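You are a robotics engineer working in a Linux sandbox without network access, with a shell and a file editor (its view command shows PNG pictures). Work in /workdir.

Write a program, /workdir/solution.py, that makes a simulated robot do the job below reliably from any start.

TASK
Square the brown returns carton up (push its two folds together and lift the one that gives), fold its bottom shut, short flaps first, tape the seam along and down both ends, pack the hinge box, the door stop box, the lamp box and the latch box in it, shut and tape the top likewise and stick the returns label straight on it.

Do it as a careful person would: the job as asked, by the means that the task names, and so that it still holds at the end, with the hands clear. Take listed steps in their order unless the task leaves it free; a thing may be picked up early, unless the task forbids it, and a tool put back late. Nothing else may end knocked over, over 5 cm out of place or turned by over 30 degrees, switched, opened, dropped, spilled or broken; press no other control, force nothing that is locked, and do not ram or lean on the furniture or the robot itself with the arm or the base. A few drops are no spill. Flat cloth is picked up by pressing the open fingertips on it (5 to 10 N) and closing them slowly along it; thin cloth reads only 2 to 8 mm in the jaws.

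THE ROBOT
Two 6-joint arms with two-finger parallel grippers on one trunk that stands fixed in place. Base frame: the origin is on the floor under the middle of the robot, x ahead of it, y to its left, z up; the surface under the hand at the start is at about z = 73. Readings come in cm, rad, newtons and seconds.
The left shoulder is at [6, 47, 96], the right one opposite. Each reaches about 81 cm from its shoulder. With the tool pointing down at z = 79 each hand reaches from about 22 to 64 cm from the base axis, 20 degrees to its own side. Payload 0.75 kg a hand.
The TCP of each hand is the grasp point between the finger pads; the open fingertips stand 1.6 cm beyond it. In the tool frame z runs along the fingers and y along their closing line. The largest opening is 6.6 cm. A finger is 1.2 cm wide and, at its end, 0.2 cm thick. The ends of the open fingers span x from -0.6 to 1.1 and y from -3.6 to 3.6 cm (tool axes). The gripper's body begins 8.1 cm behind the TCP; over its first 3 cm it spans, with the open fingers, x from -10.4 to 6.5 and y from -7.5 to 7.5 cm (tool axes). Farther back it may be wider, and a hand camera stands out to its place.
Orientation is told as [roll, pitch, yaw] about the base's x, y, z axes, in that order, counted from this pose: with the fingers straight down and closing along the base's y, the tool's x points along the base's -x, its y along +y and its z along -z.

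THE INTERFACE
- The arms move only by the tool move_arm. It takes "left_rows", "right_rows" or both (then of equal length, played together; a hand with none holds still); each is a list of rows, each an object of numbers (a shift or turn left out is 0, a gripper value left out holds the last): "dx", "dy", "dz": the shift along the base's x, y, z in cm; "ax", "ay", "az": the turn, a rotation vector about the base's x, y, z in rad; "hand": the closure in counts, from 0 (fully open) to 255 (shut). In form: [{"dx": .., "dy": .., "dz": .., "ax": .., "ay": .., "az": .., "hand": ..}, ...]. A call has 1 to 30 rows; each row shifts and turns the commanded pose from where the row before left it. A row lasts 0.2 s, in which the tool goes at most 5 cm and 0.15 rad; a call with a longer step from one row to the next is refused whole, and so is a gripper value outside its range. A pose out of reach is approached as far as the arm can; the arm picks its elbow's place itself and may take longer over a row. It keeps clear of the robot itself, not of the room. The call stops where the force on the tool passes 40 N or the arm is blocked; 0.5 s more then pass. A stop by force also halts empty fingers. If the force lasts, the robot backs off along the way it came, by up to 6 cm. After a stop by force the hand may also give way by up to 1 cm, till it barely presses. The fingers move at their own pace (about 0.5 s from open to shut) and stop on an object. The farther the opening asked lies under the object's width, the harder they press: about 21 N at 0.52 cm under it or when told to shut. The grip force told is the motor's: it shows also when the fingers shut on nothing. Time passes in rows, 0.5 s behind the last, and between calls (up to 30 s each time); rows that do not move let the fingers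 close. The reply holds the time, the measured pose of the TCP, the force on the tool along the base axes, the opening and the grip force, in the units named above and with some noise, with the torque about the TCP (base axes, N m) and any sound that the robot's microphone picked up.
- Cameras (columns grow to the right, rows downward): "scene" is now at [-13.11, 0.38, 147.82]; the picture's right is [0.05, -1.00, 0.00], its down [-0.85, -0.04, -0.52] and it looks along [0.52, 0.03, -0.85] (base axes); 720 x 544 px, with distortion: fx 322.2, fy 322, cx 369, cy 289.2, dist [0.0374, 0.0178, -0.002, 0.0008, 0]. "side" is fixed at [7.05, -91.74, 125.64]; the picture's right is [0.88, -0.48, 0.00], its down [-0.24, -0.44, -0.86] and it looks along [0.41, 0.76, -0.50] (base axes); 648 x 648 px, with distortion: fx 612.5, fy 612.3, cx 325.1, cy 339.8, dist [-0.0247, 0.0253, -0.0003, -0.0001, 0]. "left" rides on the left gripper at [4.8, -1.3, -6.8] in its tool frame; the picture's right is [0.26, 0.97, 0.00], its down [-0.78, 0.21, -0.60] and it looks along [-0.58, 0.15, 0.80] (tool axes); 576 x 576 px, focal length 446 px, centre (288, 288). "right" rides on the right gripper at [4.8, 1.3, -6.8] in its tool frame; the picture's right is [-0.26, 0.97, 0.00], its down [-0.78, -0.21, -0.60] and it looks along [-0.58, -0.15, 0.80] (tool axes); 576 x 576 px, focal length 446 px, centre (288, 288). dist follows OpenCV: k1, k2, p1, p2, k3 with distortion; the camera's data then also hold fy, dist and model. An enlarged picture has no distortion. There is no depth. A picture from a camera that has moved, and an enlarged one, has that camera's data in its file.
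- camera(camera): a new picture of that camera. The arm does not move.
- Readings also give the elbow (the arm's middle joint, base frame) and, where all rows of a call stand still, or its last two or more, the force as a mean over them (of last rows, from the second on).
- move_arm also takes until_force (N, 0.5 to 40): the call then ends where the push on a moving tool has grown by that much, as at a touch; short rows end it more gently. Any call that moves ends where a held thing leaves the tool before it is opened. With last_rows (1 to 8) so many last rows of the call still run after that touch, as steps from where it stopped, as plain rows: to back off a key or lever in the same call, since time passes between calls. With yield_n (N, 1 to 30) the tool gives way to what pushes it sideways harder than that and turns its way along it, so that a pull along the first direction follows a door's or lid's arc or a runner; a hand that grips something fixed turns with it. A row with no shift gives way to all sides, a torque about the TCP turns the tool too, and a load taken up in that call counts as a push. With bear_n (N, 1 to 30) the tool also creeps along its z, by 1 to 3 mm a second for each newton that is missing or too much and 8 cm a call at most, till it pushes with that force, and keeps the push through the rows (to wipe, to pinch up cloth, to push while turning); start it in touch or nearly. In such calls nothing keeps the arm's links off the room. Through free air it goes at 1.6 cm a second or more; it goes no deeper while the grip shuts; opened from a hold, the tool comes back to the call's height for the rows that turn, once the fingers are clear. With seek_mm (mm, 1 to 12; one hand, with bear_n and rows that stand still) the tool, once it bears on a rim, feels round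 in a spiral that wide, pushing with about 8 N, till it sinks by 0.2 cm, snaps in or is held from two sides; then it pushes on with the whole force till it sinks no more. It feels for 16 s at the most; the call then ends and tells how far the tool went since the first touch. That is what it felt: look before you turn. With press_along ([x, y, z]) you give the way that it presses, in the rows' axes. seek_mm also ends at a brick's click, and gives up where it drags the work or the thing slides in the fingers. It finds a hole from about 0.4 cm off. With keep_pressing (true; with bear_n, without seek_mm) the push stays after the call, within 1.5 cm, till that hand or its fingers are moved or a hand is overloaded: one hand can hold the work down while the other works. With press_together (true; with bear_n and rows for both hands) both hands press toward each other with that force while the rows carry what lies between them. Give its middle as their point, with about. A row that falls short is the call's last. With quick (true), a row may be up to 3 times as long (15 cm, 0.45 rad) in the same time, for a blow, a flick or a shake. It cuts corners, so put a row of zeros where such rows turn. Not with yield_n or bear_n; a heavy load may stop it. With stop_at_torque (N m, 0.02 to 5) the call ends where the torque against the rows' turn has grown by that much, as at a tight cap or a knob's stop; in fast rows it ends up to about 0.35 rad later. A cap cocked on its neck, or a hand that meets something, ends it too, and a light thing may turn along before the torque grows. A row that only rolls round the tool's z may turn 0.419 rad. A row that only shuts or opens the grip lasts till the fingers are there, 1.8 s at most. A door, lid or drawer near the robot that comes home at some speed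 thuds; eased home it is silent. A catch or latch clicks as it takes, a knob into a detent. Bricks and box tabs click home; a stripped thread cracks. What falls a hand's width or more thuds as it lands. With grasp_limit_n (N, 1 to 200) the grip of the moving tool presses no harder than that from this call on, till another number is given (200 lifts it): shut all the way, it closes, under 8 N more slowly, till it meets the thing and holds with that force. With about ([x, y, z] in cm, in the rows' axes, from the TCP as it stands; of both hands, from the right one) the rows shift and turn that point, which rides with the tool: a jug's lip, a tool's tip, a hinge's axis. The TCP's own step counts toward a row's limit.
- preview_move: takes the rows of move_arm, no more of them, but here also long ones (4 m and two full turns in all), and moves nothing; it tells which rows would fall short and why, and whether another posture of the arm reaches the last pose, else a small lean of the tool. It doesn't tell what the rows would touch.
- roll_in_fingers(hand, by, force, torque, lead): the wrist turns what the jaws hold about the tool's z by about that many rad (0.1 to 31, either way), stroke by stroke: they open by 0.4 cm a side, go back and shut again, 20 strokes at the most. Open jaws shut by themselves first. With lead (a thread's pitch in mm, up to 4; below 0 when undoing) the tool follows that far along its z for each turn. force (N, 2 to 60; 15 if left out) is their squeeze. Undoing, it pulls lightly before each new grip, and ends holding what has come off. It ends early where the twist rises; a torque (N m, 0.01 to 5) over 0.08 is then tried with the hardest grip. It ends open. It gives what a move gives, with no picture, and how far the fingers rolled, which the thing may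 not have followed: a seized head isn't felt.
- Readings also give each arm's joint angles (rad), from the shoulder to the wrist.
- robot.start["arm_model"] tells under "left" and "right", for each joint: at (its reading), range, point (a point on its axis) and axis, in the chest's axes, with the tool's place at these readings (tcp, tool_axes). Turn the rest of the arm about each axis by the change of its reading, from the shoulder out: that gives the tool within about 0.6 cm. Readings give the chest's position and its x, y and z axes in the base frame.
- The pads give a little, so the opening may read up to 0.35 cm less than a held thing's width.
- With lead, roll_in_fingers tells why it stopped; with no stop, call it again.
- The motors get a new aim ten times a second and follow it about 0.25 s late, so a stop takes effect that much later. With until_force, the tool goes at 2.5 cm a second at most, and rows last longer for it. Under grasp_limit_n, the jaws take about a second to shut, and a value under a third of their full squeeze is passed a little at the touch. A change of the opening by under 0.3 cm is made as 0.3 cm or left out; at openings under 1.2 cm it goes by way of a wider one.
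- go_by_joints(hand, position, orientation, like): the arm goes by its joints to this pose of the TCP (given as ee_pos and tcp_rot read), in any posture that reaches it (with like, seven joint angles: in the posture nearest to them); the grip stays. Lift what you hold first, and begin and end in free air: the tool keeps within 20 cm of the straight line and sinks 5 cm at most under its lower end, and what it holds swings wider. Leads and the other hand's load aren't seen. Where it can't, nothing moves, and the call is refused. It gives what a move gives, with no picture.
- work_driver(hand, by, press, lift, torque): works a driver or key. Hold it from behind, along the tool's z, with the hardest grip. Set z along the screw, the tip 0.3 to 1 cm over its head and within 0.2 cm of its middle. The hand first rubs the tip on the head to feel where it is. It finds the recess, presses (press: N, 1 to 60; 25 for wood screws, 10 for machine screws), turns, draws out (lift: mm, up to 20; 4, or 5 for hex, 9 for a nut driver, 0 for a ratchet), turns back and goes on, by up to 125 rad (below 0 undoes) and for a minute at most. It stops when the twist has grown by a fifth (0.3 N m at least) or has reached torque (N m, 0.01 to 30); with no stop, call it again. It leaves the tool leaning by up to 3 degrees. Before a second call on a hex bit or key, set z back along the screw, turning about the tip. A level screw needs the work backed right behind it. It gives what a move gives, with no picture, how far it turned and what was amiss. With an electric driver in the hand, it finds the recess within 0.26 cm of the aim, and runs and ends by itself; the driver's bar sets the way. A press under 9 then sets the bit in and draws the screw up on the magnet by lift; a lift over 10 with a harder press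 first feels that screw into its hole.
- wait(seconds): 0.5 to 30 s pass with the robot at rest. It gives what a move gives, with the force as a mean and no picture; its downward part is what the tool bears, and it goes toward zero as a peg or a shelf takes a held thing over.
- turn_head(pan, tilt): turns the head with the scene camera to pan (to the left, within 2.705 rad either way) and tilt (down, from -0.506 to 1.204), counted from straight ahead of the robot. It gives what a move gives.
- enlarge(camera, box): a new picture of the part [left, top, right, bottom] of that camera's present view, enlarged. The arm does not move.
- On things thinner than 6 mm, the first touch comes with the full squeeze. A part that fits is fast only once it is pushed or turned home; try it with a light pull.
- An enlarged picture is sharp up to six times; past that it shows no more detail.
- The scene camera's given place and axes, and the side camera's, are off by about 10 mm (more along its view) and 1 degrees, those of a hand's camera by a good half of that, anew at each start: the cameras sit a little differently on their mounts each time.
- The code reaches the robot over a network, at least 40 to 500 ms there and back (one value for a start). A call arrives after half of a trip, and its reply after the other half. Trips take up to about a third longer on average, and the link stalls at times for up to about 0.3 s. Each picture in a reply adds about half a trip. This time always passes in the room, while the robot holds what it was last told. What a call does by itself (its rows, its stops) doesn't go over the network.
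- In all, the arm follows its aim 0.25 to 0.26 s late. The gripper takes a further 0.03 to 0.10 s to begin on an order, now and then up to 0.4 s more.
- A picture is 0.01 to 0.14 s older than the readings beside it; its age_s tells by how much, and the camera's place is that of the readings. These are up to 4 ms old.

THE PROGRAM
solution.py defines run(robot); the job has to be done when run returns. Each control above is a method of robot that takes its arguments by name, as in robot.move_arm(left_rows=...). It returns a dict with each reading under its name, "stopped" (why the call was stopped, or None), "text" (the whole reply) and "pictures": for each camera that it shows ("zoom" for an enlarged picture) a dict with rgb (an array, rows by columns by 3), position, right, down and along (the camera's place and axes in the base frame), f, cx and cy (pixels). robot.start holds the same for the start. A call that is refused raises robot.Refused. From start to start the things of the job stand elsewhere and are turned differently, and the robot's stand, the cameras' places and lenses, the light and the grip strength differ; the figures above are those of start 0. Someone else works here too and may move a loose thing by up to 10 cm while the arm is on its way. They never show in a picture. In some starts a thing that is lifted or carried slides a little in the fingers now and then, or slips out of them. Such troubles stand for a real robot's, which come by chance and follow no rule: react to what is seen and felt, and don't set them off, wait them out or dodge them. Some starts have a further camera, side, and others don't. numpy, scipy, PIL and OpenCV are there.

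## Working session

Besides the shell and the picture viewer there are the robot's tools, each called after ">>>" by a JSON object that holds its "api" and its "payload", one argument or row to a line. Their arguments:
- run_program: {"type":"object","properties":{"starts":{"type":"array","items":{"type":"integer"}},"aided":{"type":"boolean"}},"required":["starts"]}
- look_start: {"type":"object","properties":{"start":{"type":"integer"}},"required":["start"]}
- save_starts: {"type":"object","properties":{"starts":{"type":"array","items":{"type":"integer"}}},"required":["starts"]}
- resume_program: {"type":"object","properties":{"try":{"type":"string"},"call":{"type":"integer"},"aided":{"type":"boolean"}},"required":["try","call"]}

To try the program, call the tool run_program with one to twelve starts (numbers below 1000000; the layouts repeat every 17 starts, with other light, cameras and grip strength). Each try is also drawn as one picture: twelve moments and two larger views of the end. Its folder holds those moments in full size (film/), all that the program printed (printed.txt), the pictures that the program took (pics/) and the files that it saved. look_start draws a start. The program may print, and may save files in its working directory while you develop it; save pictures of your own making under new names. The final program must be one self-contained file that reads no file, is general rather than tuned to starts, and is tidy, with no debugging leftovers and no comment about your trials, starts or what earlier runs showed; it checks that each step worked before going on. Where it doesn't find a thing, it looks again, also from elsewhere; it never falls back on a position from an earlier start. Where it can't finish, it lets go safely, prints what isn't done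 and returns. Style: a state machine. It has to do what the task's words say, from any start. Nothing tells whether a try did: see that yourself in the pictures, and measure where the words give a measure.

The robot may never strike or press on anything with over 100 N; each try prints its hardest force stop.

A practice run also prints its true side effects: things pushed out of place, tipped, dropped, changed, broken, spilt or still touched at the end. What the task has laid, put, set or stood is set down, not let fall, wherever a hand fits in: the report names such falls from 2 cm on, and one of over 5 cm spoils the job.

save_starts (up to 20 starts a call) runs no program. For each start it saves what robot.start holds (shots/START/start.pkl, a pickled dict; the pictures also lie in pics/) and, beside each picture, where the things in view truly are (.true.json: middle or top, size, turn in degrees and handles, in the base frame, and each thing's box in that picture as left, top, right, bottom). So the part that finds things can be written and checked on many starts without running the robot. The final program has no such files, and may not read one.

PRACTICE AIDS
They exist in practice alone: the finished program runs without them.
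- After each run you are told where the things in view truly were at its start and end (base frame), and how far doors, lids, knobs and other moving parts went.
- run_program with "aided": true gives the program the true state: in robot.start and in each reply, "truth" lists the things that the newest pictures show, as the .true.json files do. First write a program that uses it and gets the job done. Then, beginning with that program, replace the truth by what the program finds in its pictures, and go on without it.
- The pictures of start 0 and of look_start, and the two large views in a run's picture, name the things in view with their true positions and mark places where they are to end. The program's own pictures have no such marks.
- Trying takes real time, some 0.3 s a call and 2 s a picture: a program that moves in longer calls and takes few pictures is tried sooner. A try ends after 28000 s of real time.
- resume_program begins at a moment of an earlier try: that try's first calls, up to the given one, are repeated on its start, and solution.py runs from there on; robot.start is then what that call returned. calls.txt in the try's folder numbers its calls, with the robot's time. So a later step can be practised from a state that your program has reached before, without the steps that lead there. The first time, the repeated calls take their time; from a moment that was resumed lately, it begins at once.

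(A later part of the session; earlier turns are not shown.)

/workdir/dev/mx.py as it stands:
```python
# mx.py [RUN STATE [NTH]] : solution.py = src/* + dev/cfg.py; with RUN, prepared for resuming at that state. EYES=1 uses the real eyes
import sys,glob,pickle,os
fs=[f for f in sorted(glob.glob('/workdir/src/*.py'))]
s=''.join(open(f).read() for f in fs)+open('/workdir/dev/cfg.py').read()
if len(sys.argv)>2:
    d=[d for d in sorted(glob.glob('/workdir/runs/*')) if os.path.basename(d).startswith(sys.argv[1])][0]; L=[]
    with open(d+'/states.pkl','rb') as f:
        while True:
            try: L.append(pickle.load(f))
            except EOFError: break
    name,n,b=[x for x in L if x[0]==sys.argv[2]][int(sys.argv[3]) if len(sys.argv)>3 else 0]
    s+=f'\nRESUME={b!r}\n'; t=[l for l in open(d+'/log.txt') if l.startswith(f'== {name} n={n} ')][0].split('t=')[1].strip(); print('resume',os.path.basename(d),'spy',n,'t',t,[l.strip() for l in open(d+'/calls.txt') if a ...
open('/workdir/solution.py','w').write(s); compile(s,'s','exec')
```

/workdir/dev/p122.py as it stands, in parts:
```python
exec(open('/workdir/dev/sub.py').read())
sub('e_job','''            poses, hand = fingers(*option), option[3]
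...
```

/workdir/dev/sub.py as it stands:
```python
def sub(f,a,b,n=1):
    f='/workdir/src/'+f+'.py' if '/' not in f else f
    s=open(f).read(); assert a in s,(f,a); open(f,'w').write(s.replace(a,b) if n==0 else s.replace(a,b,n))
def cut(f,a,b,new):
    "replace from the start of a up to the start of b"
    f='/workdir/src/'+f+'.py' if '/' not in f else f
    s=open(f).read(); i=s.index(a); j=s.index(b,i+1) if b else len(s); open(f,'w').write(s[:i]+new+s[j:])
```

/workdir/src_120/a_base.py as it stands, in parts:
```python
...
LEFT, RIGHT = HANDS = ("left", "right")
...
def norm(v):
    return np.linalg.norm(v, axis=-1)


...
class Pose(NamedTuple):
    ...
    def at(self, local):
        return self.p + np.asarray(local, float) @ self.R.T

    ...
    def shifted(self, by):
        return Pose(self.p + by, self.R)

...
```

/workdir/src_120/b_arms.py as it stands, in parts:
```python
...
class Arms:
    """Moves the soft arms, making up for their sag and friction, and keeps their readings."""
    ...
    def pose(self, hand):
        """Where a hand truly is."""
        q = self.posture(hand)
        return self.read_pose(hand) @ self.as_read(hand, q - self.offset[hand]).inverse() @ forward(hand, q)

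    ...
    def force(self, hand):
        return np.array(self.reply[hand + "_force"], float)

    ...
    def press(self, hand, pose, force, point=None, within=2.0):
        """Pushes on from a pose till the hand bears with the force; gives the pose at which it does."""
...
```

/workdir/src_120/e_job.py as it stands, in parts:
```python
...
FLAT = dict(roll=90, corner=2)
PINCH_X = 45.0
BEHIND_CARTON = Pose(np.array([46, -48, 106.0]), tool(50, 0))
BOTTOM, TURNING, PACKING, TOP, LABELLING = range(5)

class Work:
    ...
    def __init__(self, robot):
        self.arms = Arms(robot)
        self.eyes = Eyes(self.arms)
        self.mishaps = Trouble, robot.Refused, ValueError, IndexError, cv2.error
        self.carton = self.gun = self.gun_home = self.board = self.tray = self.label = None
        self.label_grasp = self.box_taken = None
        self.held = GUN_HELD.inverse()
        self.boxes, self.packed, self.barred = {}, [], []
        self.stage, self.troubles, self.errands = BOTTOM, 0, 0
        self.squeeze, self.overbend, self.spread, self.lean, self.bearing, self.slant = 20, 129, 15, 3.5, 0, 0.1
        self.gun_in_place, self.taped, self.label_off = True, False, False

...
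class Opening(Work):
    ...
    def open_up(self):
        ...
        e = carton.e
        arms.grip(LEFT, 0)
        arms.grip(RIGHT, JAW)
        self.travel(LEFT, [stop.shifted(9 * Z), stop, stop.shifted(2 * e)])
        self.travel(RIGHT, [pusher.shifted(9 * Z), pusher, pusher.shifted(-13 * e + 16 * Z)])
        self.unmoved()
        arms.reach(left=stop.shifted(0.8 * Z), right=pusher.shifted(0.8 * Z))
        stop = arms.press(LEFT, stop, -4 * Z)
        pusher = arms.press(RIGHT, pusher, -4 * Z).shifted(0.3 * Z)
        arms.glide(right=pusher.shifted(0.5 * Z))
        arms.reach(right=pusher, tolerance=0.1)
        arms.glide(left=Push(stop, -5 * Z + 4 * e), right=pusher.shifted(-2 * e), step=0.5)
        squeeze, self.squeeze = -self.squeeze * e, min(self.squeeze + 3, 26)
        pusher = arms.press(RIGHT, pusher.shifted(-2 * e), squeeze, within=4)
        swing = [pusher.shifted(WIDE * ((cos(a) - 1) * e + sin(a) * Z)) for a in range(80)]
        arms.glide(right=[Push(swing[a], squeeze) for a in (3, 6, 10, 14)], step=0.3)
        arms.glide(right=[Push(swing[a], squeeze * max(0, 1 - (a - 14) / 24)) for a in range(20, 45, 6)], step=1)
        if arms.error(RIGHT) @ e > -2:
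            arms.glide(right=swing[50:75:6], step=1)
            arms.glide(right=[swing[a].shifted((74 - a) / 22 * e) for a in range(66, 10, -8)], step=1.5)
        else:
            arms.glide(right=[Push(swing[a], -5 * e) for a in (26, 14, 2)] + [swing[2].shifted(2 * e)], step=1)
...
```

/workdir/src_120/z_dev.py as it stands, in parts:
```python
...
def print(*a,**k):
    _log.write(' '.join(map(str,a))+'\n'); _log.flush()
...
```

```bash
cd /workdir; cp solution_120.py solution.py; for s in 73 69; do echo "#### $s"; sed -n '/== open_up/,$p' runs/121_start$s/log.txt | grep -v "^ ~\|see n=" | cut -c1-150 | head -75; done
```

```text
#### 73
== open_up n=123 t=146.3
   n=126 t=148.4 l p[ 26.8  50.8 101.2] err[ 0.1 -0.  -0. ] P[0. 0. 0.] F[-1.7 -2.4 -0.9] w0.0
   n=126 t=148.4 r p[ 26.9 -54.  101. ] err[ 0.1 -0.   0. ] P[0. 0. 0.] F[ 2.6 -1.2  0.8] w0.0
   n=128 t=150.2 l p[ 26.8  50.8 101.2] err[ 0.1 -0.  -0. ] P[0. 0. 0.] F[-1.8 -2.2 -0.7] w0.0
   n=128 t=150.2 r p[ 26.9 -53.9 101. ] err[ 0.1 -0.1 -0. ] P[0. 0. 0.] F[ 3.6 -0.5  2.6] w6.58
    carton n=133 (45.3,-26.4) yaw -93 roll 90 th 2.5 N0 F0 L0 R0  q0.79 
   n=135 t=159.4 l p[44.1 -4.4 75.3] err[ 0.3  0.3 -0.1] P[0. 0. 0.] F[-5.7  7.5  3. ] w0.0
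   n=135 t=159.4 r p[ 41.9 -48.4  75.6] err[ 0.1 -0.1  0. ] P[0. 0. 0.] F[ 0.9 -0.1  2.5] w6.58
   n=137 t=160.6 l p[44.3 -4.5 75.4] err[ 0.1  0.4 -0.2] P[0. 0. 0.] F[-1.  -0.4  1.5] w0.0
   n=137 t=160.6 r p[ 41.9 -48.4  75.5] err[ 0.2 -0.1  0. ] P[0. 0. 0.] F[ 0.6 -0.5  3.2] w6.58
   n=139 t=161.8 l p[44.6 -4.2 75.2] err[-0.2  0.1 -0. ] P[0. 0. 0.] F[ 1.6 -2.9  0.3] w0.0
   n=139 t=161.8 r p[ 41.9 -48.5  75.5] err[ 0.2 -0.1  0.1] P[0. 0. 0.] F[0.4 0.4 2.3] w6.58
   n=141 t=163.2 l p[44.4 -4.  74.5] err[-0.1 -0.1 -0.1] P[-0. -0. -4.] F[-3.9  4.   8.9] w0.0
   n=141 t=163.2 r p[ 41.8 -48.4  75.5] err[ 0.2 -0.1  0.1] P[0. 0. 0.] F[-0.6 -0.3  2.7] w6.58
   n=143 t=164.4 l p[44.4 -4.  74.6] err[-0.1 -0.2 -0. ] P[-0. -0. -4.] F[ 1.4 -1.1  4.5] w0.0
   n=143 t=164.4 r p[ 41.8 -48.4  75.5] err[ 0.2 -0.1  0.1] P[0. 0. 0.] F[-0.1  0.6  2.3] w6.58
   n=145 t=165.8 l p[44.4 -3.9 74.6] err[-0.1 -0.2 -0. ] P[-0. -0. -4.] F[ 1.4 -1.5  2.4] w0.0
   n=145 t=165.8 r p[ 41.8 -48.5  74.8] err[ 0.2 -0.1 -0. ] P[-0. -0. -4.] F[ 1.4 -0.5  9.8] w6.6
   n=147 t=166.9 l p[44.4 -3.9 74.5] err[-0.1 -0.2 -0. ] P[-0. -0. -4.] F[-0.2  0.8  5.1] w0.0
   n=147 t=166.9 r p[ 41.9 -48.5  75.6] err[ 0.1 -0.1  0. ] P[0. 0. 0.] F[ 4.6  0.  -3.5] w6.58
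   n=149 t=168.1 l p[44.4 -3.9 74.6] err[-0.1 -0.2 -0. ] P[-0. -0. -4.] F[ 1.1 -0.4  4. ] w0.0
   n=149 t=168.1 r p[ 41.7 -48.5  75. ] err[ 0.3 -0.   0. ] P[0. 0. 0.] F[-2.3  0.2  2.7] w6.58
   n=151 t=169.2 l p[44.4 -3.9 74.6] err[-0.1 -0.2 -0. ] P[-0. -0. -4.] F[ 0.7 -1.7  4.9] w0.0
   n=151 t=169.2 r p[ 41.8 -48.5  74.9] err[ 0.2 -0.1  0.2] P[0. 0. 0.] F[-5.9  0.2  2.1] w6.58
   n=153 t=170.4 l p[44.4 -3.9 74.6] err[-0.1 -0.2 -0. ] P[-0. -0. -4.] F[ 0.8 -0.9  3.8] w0.0
   n=153 t=170.4 r p[ 41.9 -48.5  75. ] err[ 0.1 -0.1  0.1] P[0. 0. 0.] F[-5.7  0.7  0.9] w6.58
   n=155 t=172.2 l p[44.4 -4.  74.6] err[-0.1 -0.2 -0. ] P[-0.2 -4.  -5. ] F[ 4.8 -0.8  3.9] w0.0
   n=155 t=172.2 r p[ 42.3 -47.   75. ] err[-0.1  0.4  0. ] P[0. 0. 0.] F[ 0.3 -2.1 -0.7] w6.58
   n=157 t=174.2 l p[45.  -3.3 74.6] err[-0.6 -0.8 -0. ] P[-0.2 -4.  -5. ] F[2.7 5.3 7.5] w0.0
   n=157 t=174.2 r p[ 42.3 -46.2  75.1] err[-0.1 -0.4  0. ] P[ 1.1 20.  -0. ] F[ -0.7 -15.4  -0.8] w6.6
   n=159 t=175.4 l p[45.2 -3.2 74.6] err[-0.8 -0.9 -0. ] P[-0.2 -4.  -5. ] F[1.7 6.4 9. ] w0.0
   n=159 t=175.4 r p[ 42.3 -46.   75.1] err[-0.2 -0.2 -0. ] P[ 1.1 20.  -0. ] F[  0.3 -16.6  -0.4] w6.6
   n=161 t=176.5 l p[45.3 -3.1 74.6] err[-0.9 -1.1 -0. ] P[-0.2 -4.  -5. ] F[1.6 7.7 7.6] w0.0
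   n=161 t=176.5 r p[ 42.3 -45.9  75.1] err[-0.2 -0.1 -0. ] P[ 1.1 20.  -0. ] F[ -1.2 -16.6  -1.4] w6.6
   n=163 t=180.3 l p[45.5 -2.9 74.6] err[-1.1 -1.2 -0. ] P[-0.2 -4.  -5. ] F[1.8 7.7 6.8] w0.0
   n=163 t=180.3 r p[ 42.9 -45.4  79.7] err[-0.7  0.  -0.5] P[ 1.1 20.  -0. ] F[ -1.1 -16.1  -2.7] w6.6
   n=165 t=183.2 l p[45.5 -2.9 74.6] err[-1.1 -1.2  0. ] P[-0.2 -4.  -5. ] F[1.9 5.8 6.2] w0.0
   n=165 t=183.2 r p[ 43.3 -43.7  87.3] err[-0.9  2.6 -0.4] P[ 0.  0. -0.] F[ -1.2 -10.9  -0.7] w6.6
   n=167 t=187.4 l p[43.9 -4.3 74.6] err[ 0.5  0.2 -0.1] P[-0.2 -4.  -5. ] F[-1.   1.5  1.9] w0.0
   n=167 t=187.4 r p[ 42.1 -47.9  75.7] err[-0.1  0.1 -0. ] P[0. 0. 0.] F[-3.2  0.2  2. ] w6.58
   n=169 t=189.8 l p[44.7 -2.9 84.2] err[-0.3 -0.7  0.3] P[0. 0. 0.] F[-0.5 -0.3 -3.7] w0.0
   n=169 t=189.8 r p[ 42.5 -48.2  89.6] err[-0.4  0.1 -0.3] P[0. 0. 0.] F[-1.3  0.2 -4.2] w6.58
    carton n=174 (45.1,-25.7) yaw -92 roll 90 th 3.3 N0 F0 L0 R0  q0.83 
open_up: the carton has not opened
== recover n=174 t=196.5
    carton n=175 (45.2,-25.8) yaw -92 roll 90 th 2.7 N0 F0 L0 R0  q0.84 
    carton n=176 (45.3,-25.8) yaw -91 roll 90 th 2.0 N0 F0 L0 R0  q0.83 
== drag_flat n=184 t=196.5
    carton n=185 (45.3,-25.8) yaw -91 roll 90 th 2.0 N0 F0 L0 R0  q0.79 
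== open_up n=185 t=196.5
   n=187 t=209.6 l p[ 26.7  50.1 100.9] err[ 0.1 -0.   0.1] P[0. 0. 0.] F[2.4 0.2 0.9] w0.0
   n=187 t=209.6 r p[ 26.8 -54.  100.9] err[ 0.2 -0.   0.1] P[0. 0. 0.] F[2.3 0.7 0.3] w6.58
   n=189 t=210.8 l p[ 26.7  50.1 100.9] err[ 0.1 -0.   0.1] P[0. 0. 0.] F[ 2.4 -0.5  1.3] w0.0
   n=189 t=210.8 r p[ 26.8 -54.  100.9] err[ 0.2 -0.   0.2] P[0. 0. 0.] F[ 1.7 -0.3  0.8] w6.58
    carton n=194 (45.2,-25.8) yaw -92 roll 90 th 2.6 N0 F0 L0 R0  q0.81 
   n=196 t=220.0 l p[43.3 -3.8 75.4] err[ 0.4  0.2 -0.1] P[0. 0. 0.] F[-6.3  5.4  2.9] w0.0
   n=196 t=220.0 r p[ 42.4 -47.9  75.6] err[ 0.3 -0.2 -0. ] P[0. 0. 0.] F[ 0.3 -0.2  2.4] w6.58
   n=198 t=221.2 l p[43.7 -3.7 75.2] err[0.  0.1 0. ] P[0. 0. 0.] F[-6.4  6.5  3.1] w0.0
   n=198 t=221.2 r p[ 42.4 -47.9  75.2] err[ 0.4 -0.2  0.4] P[0. 0. 0.] F[-5.7  0.4  2.6] w6.58
   n=200 t=222.4 l p[43.7 -3.7 75.2] err[-0.   0.1  0. ] P[0. 0. 0.] F[-7.1  5.9  2.8] w0.0
   n=200 t=222.4 r p[ 42.7 -48.   75.5] err[-0.  -0.1  0. ] P[0. 0. 0.] F[-3.9  0.7  2.1] w6.58
   n=202 t=223.8 l p[43.6 -3.7 74.6] err[ 0.   0.1 -0.1] P[-0. -0. -4.] F[-8.7  9.3 10.2] w0.0
   n=202 t=223.8 r p[ 42.8 -48.   75.6] err[-0.1 -0.1  0. ] P[0. 0. 0.] F[-3.8  1.1  0.3] w6.58
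   n=204 t=225.1 l p[43.7 -3.7 74.6] err[ 0.  0. -0.] P[-0. -0. -4.] F[-5.3  4.6  2.6] w0.0
   n=204 t=225.1 r p[ 42.8 -48.   75.6] err[-0.1 -0.1  0. ] P[0. 0. 0.] F[-2.7  1.   1.2] w6.58
   n=206 t=226.4 l p[43.7 -3.6 74.6] err[ 0.  0. -0.] P[-0. -0. -4.] F[-5.   4.3  2.4] w0.0
   n=206 t=226.4 r p[ 42.8 -48.1  74.8] err[-0.1  0.  -0. ] P[-0. -0. -4.] F[-5.3  1.3  3.9] w6.58
   n=208 t=227.6 l p[43.7 -3.6 74.6] err[ 0.  0. -0.] P[-0. -0. -4.] F[-3.6  4.   3.8] w0.0
   n=208 t=227.6 r p[ 43.  -48.2  75.8] err[-0.3  0.1 -0.2] P[0. 0. 0.] F[ 2.   0.4 -2.6] w6.58
   n=210 t=228.8 l p[43.7 -3.6 74.6] err[ 0.  0. -0.] P[-0. -0. -4.] F[-4.4  3.8  1.9] w0.0
   n=210 t=228.8 r p[ 43.  -48.1  75.3] err[-0.3  0.  -0.2] P[0. 0. 0.] F[-2.3  0.7  2.9] w6.58
   n=212 t=230.0 l p[43.7 -3.6 74.6] err[ 0.  0. -0.] P[-0. -0. -4.] F[-4.2  3.8  2.9] w0.0
   n=212 t=230.0 r p[ 43.2 -48.1  75.2] err[-0.4  0.  -0.1] P[0. 0. 0.] F[1.3 0.3 2.5] w6.58
   n=214 t=231.2 l p[43.7 -3.6 74.6] err[ 0.  0. -0.] P[-0. -0. -4.] F[-4.1  3.8  2.5] w0.0
   n=214 t=231.2 r p[ 42.6 -48.1  74.9] err[0.2 0.  0.2] P[0. 0. 0.] F[ 4.2 -0.6 -0.2] w6.58
#### 69
== open_up n=94 t=107.4
   n=97 t=109.8 l p[ 26.9  50.4 101.4] err[ 0.1 -0.1  0. ] P[0. 0. 0.] F[-0.4  0.6  0.1] w0.0
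   n=97 t=109.8 r p[ 26.9 -53.9 101. ] err[ 0.1 -0.1  0. ] P[0. 0. 0.] F[ 4.4 -0.1  1.4] w0.0
   n=99 t=111.7 l p[ 26.9  50.4 101.4] err[ 0.  -0.1  0. ] P[0. 0. 0.] F[ 0.   0.6 -0.6] w0.0
   n=99 t=111.7 r p[ 26.9 -53.9 101. ] err[ 0.1 -0.1  0. ] P[0. 0. 0.] F[0.9 0.2 0.5] w6.6
    carton n=104 (40.5,-24.8) yaw -90 roll 90 th 2.5 N0 F0 L0 R0  q0.85 
   n=106 t=120.7 l p[38.3 -3.  75.3] err[ 0.4  0.3 -0.1] P[0. 0. 0.] F[-5.   5.4  3.1] w0.0
   n=106 t=120.7 r p[ 38.3 -47.1  75.6] err[ 0.1 -0.  -0.1] P[0. 0. 0.] F[ 2.1 -0.2  3.3] w6.6
   n=108 t=121.8 l p[38.5 -2.9 75.2] err[0.1 0.2 0. ] P[0. 0. 0.] F[-5.6  6.7  3.3] w0.0
   n=108 t=121.8 r p[ 38.3 -47.1  75.6] err[ 0.1 -0.  -0. ] P[0. 0. 0.] F[ 1.4 -0.4  1.7] w6.6
   n=110 t=122.8 l p[38.6 -2.8 75.2] err[-0.   0.1  0. ] P[0. 0. 0.] F[-2.4  2.2  2.1] w0.0
   n=110 t=122.8 r p[ 38.2 -47.1  75.6] err[ 0.1 -0.  -0. ] P[0. 0. 0.] F[ 1.9 -0.9  2.1] w6.6
   n=112 t=124.1 l p[38.7 -2.8 74.6] err[-0.1  0.1 -0.2] P[-0. -0. -4.] F[-4.3  2.9  7.8] w0.0
   n=112 t=124.1 r p[ 38.2 -47.1  75.6] err[ 0.1 -0.1  0. ] P[0. 0. 0.] F[ 0.9 -0.6  2.1] w6.6
   n=114 t=125.3 l p[38.7 -2.7 74.6] err[-0.1  0.  -0. ] P[-0. -0. -4.] F[ 2.6 -4.   1.7] w0.0
   n=114 t=125.3 r p[ 38.2 -47.1  75.6] err[ 0.2 -0.1  0. ] P[0. 0. 0.] F[ 0.5 -0.7  2.8] w6.6
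   n=116 t=126.6 l p[38.7 -2.7 74.6] err[-0.1  0.  -0. ] P[-0. -0. -4.] F[ 3.  -5.5 -0.7] w0.0
   n=116 t=126.6 r p[ 38.1 -47.1  74.7] err[ 0.2 -0.   0.1] P[-0. -0. -4.] F[ 1.8 -1.6  8.4] w6.6
   n=118 t=127.7 l p[38.7 -2.7 74.6] err[-0.1  0.   0. ] P[-0. -0. -4.] F[ 4.4 -5.7 -1.4] w0.0
   n=118 t=127.7 r p[ 38.1 -47.1  74.6] err[ 0.2 -0.   0. ] P[-0. -0. -4.] F[ 0.3 -0.9  9.8] w6.6
   n=120 t=128.8 l p[38.7 -2.7 74.6] err[-0.  0.  0.] P[-0. -0. -4.] F[ 3.  -4.5  1. ] w0.0
   n=120 t=128.8 r p[ 38.  -47.1  75.4] err[ 0.3 -0.   0.1] P[0. 0. 0.] F[ 1.5 -1.5 -4.3] w6.6
   n=122 t=130.0 l p[38.7 -2.7 74.6] err[-0.  0. -0.] P[-0. -0. -4.] F[ 2.8 -4.3  0.2] w0.0
   n=122 t=130.0 r p[ 38.2 -47.1  74.9] err[ 0.2 -0.1  0. ] P[0. 0. 0.] F[-0.4 -0.2  2.5] w6.6
   n=124 t=131.1 l p[38.7 -2.7 74.6] err[-0.  0. -0.] P[-0. -0. -4.] F[ 1.6 -5.1 -1.1] w0.0
   n=124 t=131.1 r p[ 38.  -47.1  74.8] err[ 0.3 -0.1  0.1] P[0. 0. 0.] F[-3.4  0.9  2.5] w6.6
   n=126 t=132.2 l p[38.7 -2.7 74.6] err[-0.  0.  0.] P[-0. -0. -4.] F[ 2.2 -5.1 -1.6] w0.0
   n=126 t=132.2 r p[ 38.2 -47.1  74.9] err[ 0.1 -0.1  0.1] P[0. 0. 0.] F[-6.4  0.2  2.1] w6.6
   n=128 t=133.9 l p[38.7 -2.7 74.6] err[-0. -0.  0.] P[-0. -4. -5.] F[0.3 0.4 0.4] w0.0
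   n=128 t=133.9 r p[ 38.4 -45.7  74.9] err[-0.   0.5  0.1] P[0. 0. 0.] F[ 0.7 -2.3 -0.5] w6.6
   n=130 t=135.8 l p[39.  -2.2 74.6] err[-0.4 -0.5 -0. ] P[-0. -4. -5.] F[0.2 6.5 4.9] w0.0
   n=130 t=135.8 r p[ 38.4 -45.1  74.9] err[-0. -0.  0.] P[ 0.2 20.  -0. ] F[ -1.  -15.2  -0.7] w6.6
   n=132 t=139.5 l p[39.1 -2.1 74.6] err[-0.5 -0.6 -0. ] P[-0. -4. -5.] F[-0.1  7.2  5.3] w0.0
   n=132 t=139.5 r p[ 39.  -44.7  79.4] err[-0.6  0.  -0.3] P[ 0.2 20.  -0. ] F[  0.  -15.6  -3.1] w6.6
   n=134 t=142.4 l p[39.2 -2.  74.6] err[-0.5 -0.6 -0. ] P[-0. -4. -5.] F[-0.4  5.7  3.4] w0.0
   n=134 t=142.4 r p[ 39.2 -42.9  87. ] err[-0.7  2.6 -0.2] P[ 0.  0. -0.] F[ -0.7 -12.9  -0.5] w6.6
   n=136 t=146.5 l p[38.4 -2.7 74.6] err[ 0.2  0.  -0. ] P[-0. -4. -5.] F[-2.   3.1  1.2] w0.0
   n=136 t=146.5 r p[ 38.5 -47.3  75.6] err[-0.2  0.1 -0.1] P[0. 0. 0.] F[-4.8  1.1  2.3] w6.6
   n=138 t=148.8 l p[39.  -1.8 84.5] err[-0.4 -0.4  0.1] P[0. 0. 0.] F[ 0.1 -1.1 -4.7] w0.0
   n=138 t=148.8 r p[ 38.8 -47.6  89.3] err[-0.4  0.2 -0.1] P[0. 0. 0.] F[ 0.   0.5 -4.4] w6.6
    carton n=143 (40.7,-24.1) yaw -89 roll 90 th 2.7 N0 F0 L0 R0  q0.87 
open_up: the carton has not opened
== recover n=143 t=155.2
    carton n=144 (40.7,-24.1) yaw -89 roll 90 th 2.7 N0 F0 L0 R0  q0.87 
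    carton n=145 (40.7,-24.1) yaw -89 roll 90 th 2.7 N0 F0 L0 R0  q0.87 
== drag_flat n=153 t=155.2
    carton n=154 (40.7,-24.1) yaw -89 roll 90 th 2.7 N0 F0 L0 R0  q0.87 
    carton n=157 (40.7,-24.1) yaw -89 roll 90 th 2.5 N0 F0 L0 R0  q0.81 
== drag_flat n=163 t=178.9
    carton n=164 (37.3,-28.3) yaw -93 roll 90 th 2.7 N0 F0 L0 R0  q0.85 
== open_up n=164 t=178.9
   n=166 t=180.9 l p[ 26.8  50.1 100.9] err[ 0.1 -0.1  0.1] P[0. 0. 0.] F[1.9 0.9 0.2] w0.0
   n=166 t=180.9 r p[ 27.  -53.8 101. ] err[ 0.  -0.2 -0. ] P[0. 0. 0.] F[4.1 1.8 1.4] w0.0
   n=168 t=182.4 l p[ 26.7  50.1 100.9] err[ 0.2 -0.1  0.1] P[0. 0. 0.] F[ 1.6  0.5 -0.2] w0.0
   n=168 t=182.4 r p[ 26.9 -53.8 101. ] err[ 0.1 -0.2 -0. ] P[0. 0. 0.] F[ 4.6 -0.2  2.5] w6.6
    carton n=173 (37.2,-28.3) yaw -93 roll 90 th 2.8 N0 F0 L0 R0  q0.84 
   n=175 t=191.2 l p[36.  -6.3 75.4] err[ 0.2  0.2 -0.2] P[0. 0. 0.] F[-4.3  6.2  3.4] w0.0
   n=175 t=191.2 r p[ 34.  -50.5  75.6] err[ 0.2 -0.  -0. ] P[0. 0. 0.] F[ 2.1 -0.8  1.9] w6.6
   n=177 t=192.3 l p[36.  -6.4 75.4] err[ 0.2  0.4 -0.2] P[0. 0. 0.] F[-2.2  3.7  3.1] w0.0
   n=177 t=192.3 r p[ 34.  -50.5  75.6] err[ 0.2 -0.1  0. ] P[0. 0. 0.] F[1.8 0.1 2.4] w6.6
   n=179 t=193.4 l p[36.3 -6.3 75.4] err[-0.1  0.3 -0.2] P[0. 0. 0.] F[ 0.7 -1.4  2.2] w0.0
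   n=179 t=193.4 r p[ 34.  -50.5  75.5] err[ 0.2 -0.   0. ] P[0. 0. 0.] F[ 1.5 -0.3  2.8] w6.6
   n=181 t=194.7 l p[36.1 -6.1 74.6] err[ 0.1  0.  -0.2] P[-0. -0. -4.] F[-3.5  5.8 10.4] w0.0
   n=181 t=194.7 r p[ 33.9 -50.5  75.5] err[ 0.2 -0.   0.1] P[0. 0. 0.] F[-0.2 -0.6  2.5] w6.6
   n=183 t=195.8 l p[36.1 -6.1 74.6] err[0.1 0.  0. ] P[-0. -0. -4.] F[ 2.5 -4.5  1.3] w0.0
   n=183 t=195.8 r p[ 33.9 -50.5  75.5] err[ 0.2 -0.1  0.1] P[0. 0. 0.] F[-0.5 -0.7  2.6] w6.6
   n=185 t=197.1 l p[36.1 -6.  74.6] err[ 0.1 -0.1  0. ] P[-0. -0. -4.] F[0.4 0.1 0.8] w0.0
   n=185 t=197.1 r p[ 33.9 -50.5  74.7] err[ 0.3 -0.   0.1] P[-0. -0. -4.] F[ 0.3 -0.2  3.5] w6.6
   n=187 t=198.2 l p[36.1 -6.  74.6] err[ 0.1 -0.1  0. ] P[-0. -0. -4.] F[-0.5 -0.8  0.3] w0.0
   n=187 t=198.2 r p[ 33.8 -50.4  75.4] err[ 0.4 -0.1  0.1] P[0. 0. 0.] F[ 1.4 -0.9 -4.4] w6.6
   n=189 t=199.3 l p[36.1 -6.  74.6] err[ 0.1 -0.1  0. ] P[-0. -0. -4.] F[-0.5  0.4  0.6] w0.0
   n=189 t=199.3 r p[ 33.8 -50.5  75. ] err[ 0.3 -0.  -0. ] P[0. 0. 0.] F[-2.1 -1.   2.8] w6.6
   n=191 t=200.4 l p[36.1 -6.  74.6] err[ 0.1 -0.1  0. ] P[-0. -0. -4.] F[-1.1 -0.6  0.6] w0.0
   n=191 t=200.4 r p[ 33.9 -50.5  74.8] err[ 0.3 -0.   0.2] P[0. 0. 0.] F[-5.6  0.2  2.9] w6.6
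   n=193 t=201.5 l p[36.1 -6.  74.6] err[ 0.1 -0.1  0. ] P[-0. -0. -4.] F[0.4 0.  0.7] w0.0
```

```bash
cd /workdir && awk '/n=216 /,0' runs/121_start73/log.txt | grep -v "see n=" | cut -c1-135 | head -40; echo; awk '/n=153 /,/n=169 /' runs/121_start73/log.txt | grep "^ ~" | cut -c1-150; echo; awk '/n=195 /,0' runs/121_start69/log.txt | grep -v "see n=" | cut -c1-135 | head -30; sed -n '/    def commands/,/    def move/p' src/b_arms.py; ls runs/121_start73/pics | grep png | sort -n | tail -52 | tr '\n' ' '
```

```text
   n=216 t=232.9 l p[43.5 -3.9 74.6] err[ 0.2  0.3 -0. ] P[-0.1 -4.  -5. ] F[ 1.6 -0.8  0. ] w0.0
   n=216 t=232.9 r p[ 42.5 -47.   74.8] err[0.3 0.9 0.3] P[0. 0. 0.] F[ 4.6 -3.9 -2.9] w6.58
 ~ 218 (45.9,-23.9) yaw -93 r90 th 2.1 N0 F0 L0 R-0  L [-20.3  -0.5  -2.9] R [21.7 -0.4 -2.8] bias [-0.3 -0.1 -0.4]
   n=218 t=234.9 l p[44.7 -2.7 74.6] err[-1.  -0.9 -0. ] P[-0.1 -4.  -5. ] F[0.5 8.  6.7] w0.0
   n=218 t=234.9 r p[ 42.5 -45.7  74.8] err[ 0.3 -0.4  0.3] P[ 0.6 23.  -0. ] F[  4.9 -17.1  -4.2] w6.6
 ~ 220 (46.0,-23.8) yaw -93 r90 th 2.1 N0 F0 L0 R-0  L [-20.3  -0.5  -2.9] R [21.7 -0.4 -2.8] bias [-0.3 -0.1 -0.4]
   n=220 t=236.0 l p[44.9 -2.6 74.6] err[-1.2 -1.   0. ] P[-0.1 -4.  -5. ] F[ 0.7 10.   8.3] w0.0
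   n=220 t=236.0 r p[ 42.4 -45.6  74.8] err[ 0.4 -0.1  0.3] P[ 0.6 23.  -0. ] F[  2.4 -18.7  -3.8] w6.6
 ~ 222 (46.2,-23.1) yaw -93 r90 th 19.1 N0 F0 L0 R-0  L [-19.9  -3.   -2.9] R [21.3  2.  -2.8] bias [-0.3 -0.1 -0.4]
   n=222 t=240.0 l p[45.1 -2.5 74.6] err[-1.4 -1.2 -0. ] P[-0.1 -4.  -5. ] F[0.  9.2 5.9] w0.0
   n=222 t=240.0 r p[ 42.8 -44.6  79.7] err[ 0.  -0.5 -0.5] P[ 0.6 23.  -0. ] F[ -1.8 -16.5   0.1] w6.58
 ~ 224 (45.9,-22.3) yaw -92 r89 th 39.7 N0 F0 L0 R-0  L [-18.3  -5.9  -2.8] R [19.5  6.4 -2.7] bias [-0.2 -0.1 -0.4]
   n=224 t=243.1 l p[44.1 -3.2 74.6] err[-0.4 -0.4  0. ] P[-0.1 -4.  -5. ] F[0.2 4.3 0.4] w0.0
   n=224 t=243.1 r p[ 43.  -42.   87.1] err[-0.1  1.2 -0.2] P[ 0.  0. -0.] F[-0.6 -3.9 -3.7] w6.6
 ~ 226 (45.9,-18.4) yaw -92 r89 th 73.9 N0 F0 L0 R-0  L [-14.3  -8.5  -2.9] R [15.7  8.2 -2.8] bias [-0.2 -0.1 -0.4]
   n=226 t=246.0 l p[44.1 -3.2 74.6] err[-0.4 -0.4  0. ] P[-0.1 -4.  -5. ] F[-0.2  4.7  2.3] w0.0
   n=226 t=246.0 r p[ 43.2 -34.2  91.5] err[-0.1  0.9 -0. ] P[0. 0. 0.] F[-5.9 -3.6 -1.6] w6.58
 ~ 228 (45.5,-24.8) yaw -91 r90 th 16.5 N0 F0 L0 R-0  L [-20.1  -2.6  -2.7] R [22.6  3.2 -2.6] bias [-0.2 -0.1 -0.4]
   n=228 t=249.8 l p[43.4 -3.9 74.6] err[ 0.3  0.3 -0.1] P[-0.1 -4.  -5. ] F[-1.5  3.6  1.4] w0.0
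   n=228 t=249.8 r p[ 42.7 -47.6  80.6] err[ 0.   0.3 -0.3] P[0. 0. 0.] F[0.8 0.2 1.8] w6.58
 ~ 230 (45.5,-24.8) yaw -91 r90 th 16.5 N0 F0 L0 R-0  L [-21.    7.3  -3.4] R [23.1 12.2 -2.4] bias [-0.2 -0.1 -0.4]
   n=230 t=252.0 l p[44.1 -3.  84.5] err[-0.4 -0.1  0.1] P[0. 0. 0.] F[-0.1  0.6 -4.2] w0.0
   n=230 t=252.0 r p[ 42.6 -48.1  89.6] err[ 0.2  0.4 -0.3] P[0. 0. 0.] F[-0.5  0.1 -3.4] w6.58
    carton n=235 (45.2,-25.0) yaw -91 roll 90 th 17.9 N0 F0 L0 R0  q0.82 
== push_out n=235 t=258.8

 ~ 155 (45.5,-25.2) yaw -93 r90 th 2.0 N0 F0 L0 R-0  L [-20.4  -0.5  -3.1] R [21.6 -0.2 -2.8] bias [-0.7 -0.3 -0.3]
 ~ 157 (45.8,-24.5) yaw -94 r90 th 2.0 N0 F0 L0 R-0  L [-20.3  -0.5  -3. ] R [21.6 -0.2 -2.9] bias [-0.7 -0.3 -0.3]
 ~ 159 (45.9,-24.3) yaw -94 r90 th 2.0 N0 F0 L0 R-0  L [-20.3  -0.5  -3.1] R [21.6 -0.1 -2.8] bias [-0.7 -0.3 -0.3]
 ~ 161 (46.0,-24.2) yaw -94 r90 th 2.0 N0 F0 L0 R-0  L [-20.3  -0.5  -3.1] R [21.6 -0.1 -2.9] bias [-0.7 -0.3 -0.3]
 ~ 163 (46.3,-23.9) yaw -93 r87 th 2.0 N0 F0 L0 R-0  L [-20.1  -1.3  -3.2] R [21.4  3.7 -2.7] bias [-0.7 -0.3 -0.3]
 ~ 165 (46.5,-23.1) yaw -93 r82 th 2.0 N0 F0 L0 R-0  L [-19.4  -2.7  -3.3] R [20.4  9.8 -1.7] bias [-0.7 -0.2 -0.3]
 ~ 167 (45.4,-25.5) yaw -92 r90 th 2.0 N0 F0 L0 R-0  L [-20.4  -0.4  -3. ] R [22.2  0.5 -2.4] bias [-0.7 -0.3 -0.3]
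 ~ 169 (45.4,-25.5) yaw -92 r90 th 2.0 N0 F0 L0 R-0  L [-21.8   9.2  -3.8] R [22.5 14.4 -2.8] bias [-0.7 -0.3 -0.3]

   n=195 t=203.2 l p[36.1 -6.  74.6] err[ 0.1 -0.   0. ] P[-0.2 -4.  -5. ] F[0.  2.3 2.1] w0.0
   n=195 t=203.2 r p[ 34.6 -49.   75. ] err[-0.4  0.5  0. ] P[0. 0. 0.] F[ 4.5 -5.  -5.1] w6.6
 ~ 197 (37.9,-26.9) yaw -93 r90 th 2.0 N0 F0 L0 R0  L [-20.6  -0.5  -3. ] R [21.3 -0.1 -2.9] bias [-0.6 -0.4 -0.4]
   n=197 t=205.2 l p[36.6 -5.5 74.6] err[-0.4 -0.6  0. ] P[-0.2 -4.  -5. ] F[-0.6  8.4  7.9] w0.0
   n=197 t=205.2 r p[ 34.7 -48.3  75.1] err[-0.4 -0.2 -0.1] P[ 1.1 23.  -0. ] F[  4.7 -19.4  -4.5] w6.6
 ~ 199 (37.9,-26.8) yaw -93 r90 th 2.0 N0 F0 L0 R0  L [-20.6  -0.5  -3. ] R [21.3 -0.1 -2.8] bias [-0.6 -0.4 -0.4]
   n=199 t=206.4 l p[36.7 -5.4 74.6] err[-0.5 -0.7  0. ] P[-0.2 -4.  -5. ] F[-0.3  8.2  7.6] w0.0
   n=199 t=206.4 r p[ 34.7 -48.2  75.2] err[-0.4 -0.1 -0.2] P[ 1.1 23.  -0. ] F[  4.9 -19.8  -4.1] w6.6
 ~ 201 (38.1,-26.4) yaw -93 r90 th 2.0 N0 F0 L0 R0  L [-20.3  -0.5  -3. ] R [21.2  4.2 -2.9] bias [-0.6 -0.4 -0.4]
   n=201 t=210.1 l p[36.9 -5.2 74.6] err[-0.7 -0.8  0. ] P[-0.2 -4.  -5. ] F[-0.6 10.2  7.4] w0.0
   n=201 t=210.1 r p[ 34.9 -47.7  79.4] err[-0.6  0.  -0.3] P[ 1.1 23.  -0. ] F[ -1.  -20.   -3.8] w6.6
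 ~ 203 (38.4,-25.5) yaw -92 r90 th 2.0 N0 F0 L0 R0  L [-19.5  -0.5  -3. ] R [20.4 12.  -2.8] bias [-0.6 -0.4 -0.4]
   n=203 t=213.0 l p[36.9 -5.2 74.6] err[-0.7 -0.9  0. ] P[-0.2 -4.  -5. ] F[0.6 7.7 6.5] w0.0
   n=203 t=213.0 r p[ 35.5 -46.   87.2] err[-1.   2.5 -0.4] P[ 0.  0. -0.] F[ -0.5 -16.9   0.6] w6.6
 ~ 205 (37.6,-27.5) yaw -92 r90 th 2.0 N0 F0 L0 R-0  L [-20.6  -0.4  -2.8] R [22.6  0.5 -2.7] bias [-0.6 -0.4 -0.4]
   n=205 t=217.1 l p[35.9 -6.  74.7] err[ 0.3 -0.  -0.1] P[-0.2 -4.  -5. ] F[-0.6  1.4  1. ] w0.0
   n=205 t=217.1 r p[ 34.6 -50.2  75.7] err[-0.4  0.  -0.1] P[0. 0. 0.] F[-4.6  2.6  2.3] w6.6
 ~ 207 (37.6,-27.5) yaw -92 r90 th 2.0 N0 F0 L0 R-0  L [-21.6   9.3  -3.3] R [22.8 14.1 -2.7] bias [-0.6 -0.4 -0.4]
   n=207 t=219.4 l p[36.4 -5.1 84.4] err[-0.2 -0.4  0.2] P[0. 0. 0.] F[ 0.4 -0.3 -3.2] w0.0
   n=207 t=219.4 r p[ 34.6 -50.4  89.3] err[-0.5  0.  -0.1] P[0. 0. 0.] F[-0.6 -0.3 -3.3] w6.6
    carton n=212 (37.4,-27.4) yaw -92 roll 90 th 2.8 N0 F0 L0 R0  q0.83 
open_up: the carton has not opened
== recover n=212 t=225.7
    def commands(self, hand, pushes):
        q = nearest_posture(hand, self.goal[hand].pose, self.posture(hand))
        q, drift, out = self.posture(hand) if q is None else q, self.drift[hand], []
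        for push in pushes:
            last, q = q, nearest_posture(hand, push.pose, q)
            if q is None or joint_room(q) < -0.03 and abs(q[4]) > 0.35:
                raise Trouble(f"the {hand} arm can't reach {push.pose.p.round()}")
            drift = np.clip(drift + (q - last) / 0.003, -1, 1)
            command = self.commanded(hand, q, drift, push)
            command[2] = max(command[2], 0.3)
            out.append(self.as_read(hand, command).shifted(self.bias[hand]))
        return out, drift

    def move(self, left=None, right=None, step=2.0, twist=0.09, grip=None, rest=0, **options):
159_zoom.png 161_zoom.png 163_zoom.png 165_zoom.png 167_zoom.png 170_zoom.png 172_zoom.png 174_zoom.png 176_zoom.png 178_zoom.png 180_zoom.png 182_zoom.png 185_zoom.png 187_zoom.png 189_zoom.png 191_zoom.png 194_zoom.png 196_zoom.png 201_zoom.png 202_zoom.png 204_zoom.png 205_zoom.png 206_zoom.png 207_zoom.png 208_zoom.png 209_zoom.png 210_zoom.png 211_zoom.png 212_zoom.png 213_zoom.png 216_zoom.png 218_zoom.png 223_zoom.png 225_zoom.png 228_zoom.png 230_zoom.png 232_zoom.png 234_zoom.png 236_zoom.png 238_zoom.png 240_zoom.png 242_zoom.png 244_zoom.png 247_zoom.png 249_zoom.png 251_zoom.png 253_zoom.png 255_zoom.png 258_zoom.png 260_zoom.png 262_zoom.png 267_zoom.png 
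```

```bash
cd /workdir && cat > dev/p123.py <<'EOF'
exec(open('/workdir/dev/sub.py').read())
sub('e_job','''        pusher = arms.press(RIGHT, pusher, -4 * Z).shifted(0.3 * Z)
''','''        height, force = FOLD_PUSHES[self.openings % len(FOLD_PUSHES)]
        self.openings += 1
        pusher = arms.press(RIGHT, pusher, -4 * Z).shifted(height * Z)
''')
sub('e_job','''        squeeze, self.squeeze = -self.squeeze * e, min(self.squeeze + 3, 26)
''','''        squeeze = -force * e
''')
sub('e_job','''        self.stage, self.troubles, self.errands = BOTTOM, 0, 0
        self.squeeze, self.overbend, self.spread, self.lean, self.bearing, self.slant = 20, 129, 15, 3.5, 0, 0.1
''','''        self.stage, self.troubles, self.errands, self.openings = BOTTOM, 0, 0, 0
        self.overbend, self.spread, self.lean, self.bearing, self.slant = 129, 15, 3.5, 0, 0.1
''')
sub('e_job','''PINCH_X = 45.0
''','''PINCH_X = 45.0
FOLD_PUSHES = ((0.8, 20), (1.0, 20), (0.6, 20), (0.3, 26))  # the fingertips' height over the bench, and their force
''')
EOF
python3 dev/p123.py; cat > dev/cfg.py <<'EOF'
STOP=lambda n,j: n in('push_out','stand_up'); LOOPS=14; RECOVER=True; TROUBLES=2
_press=Arms.press
def _p(s,hand,pose,force,point=None,within=2.0):
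    r=_press(s,hand,pose,force,point,within)
    if within==4: print('   squeezed', norm(force).round(), 'tipR %.2f'%s.pose(RIGHT).at(1.6*Z)[2],'tipL %.2f'%s.pose(LEFT).at(1.6*Z)[2],'F',s.force(RIGHT))
    elif hand==RIGHT: print('   bench tipR %.2f'%s.pose(RIGHT).at(1.6*Z)[2])
    return r
Arms.press=_p
_err=Arms.error
EOF
python3 dev/mx.py
```

```text
(no output)
```

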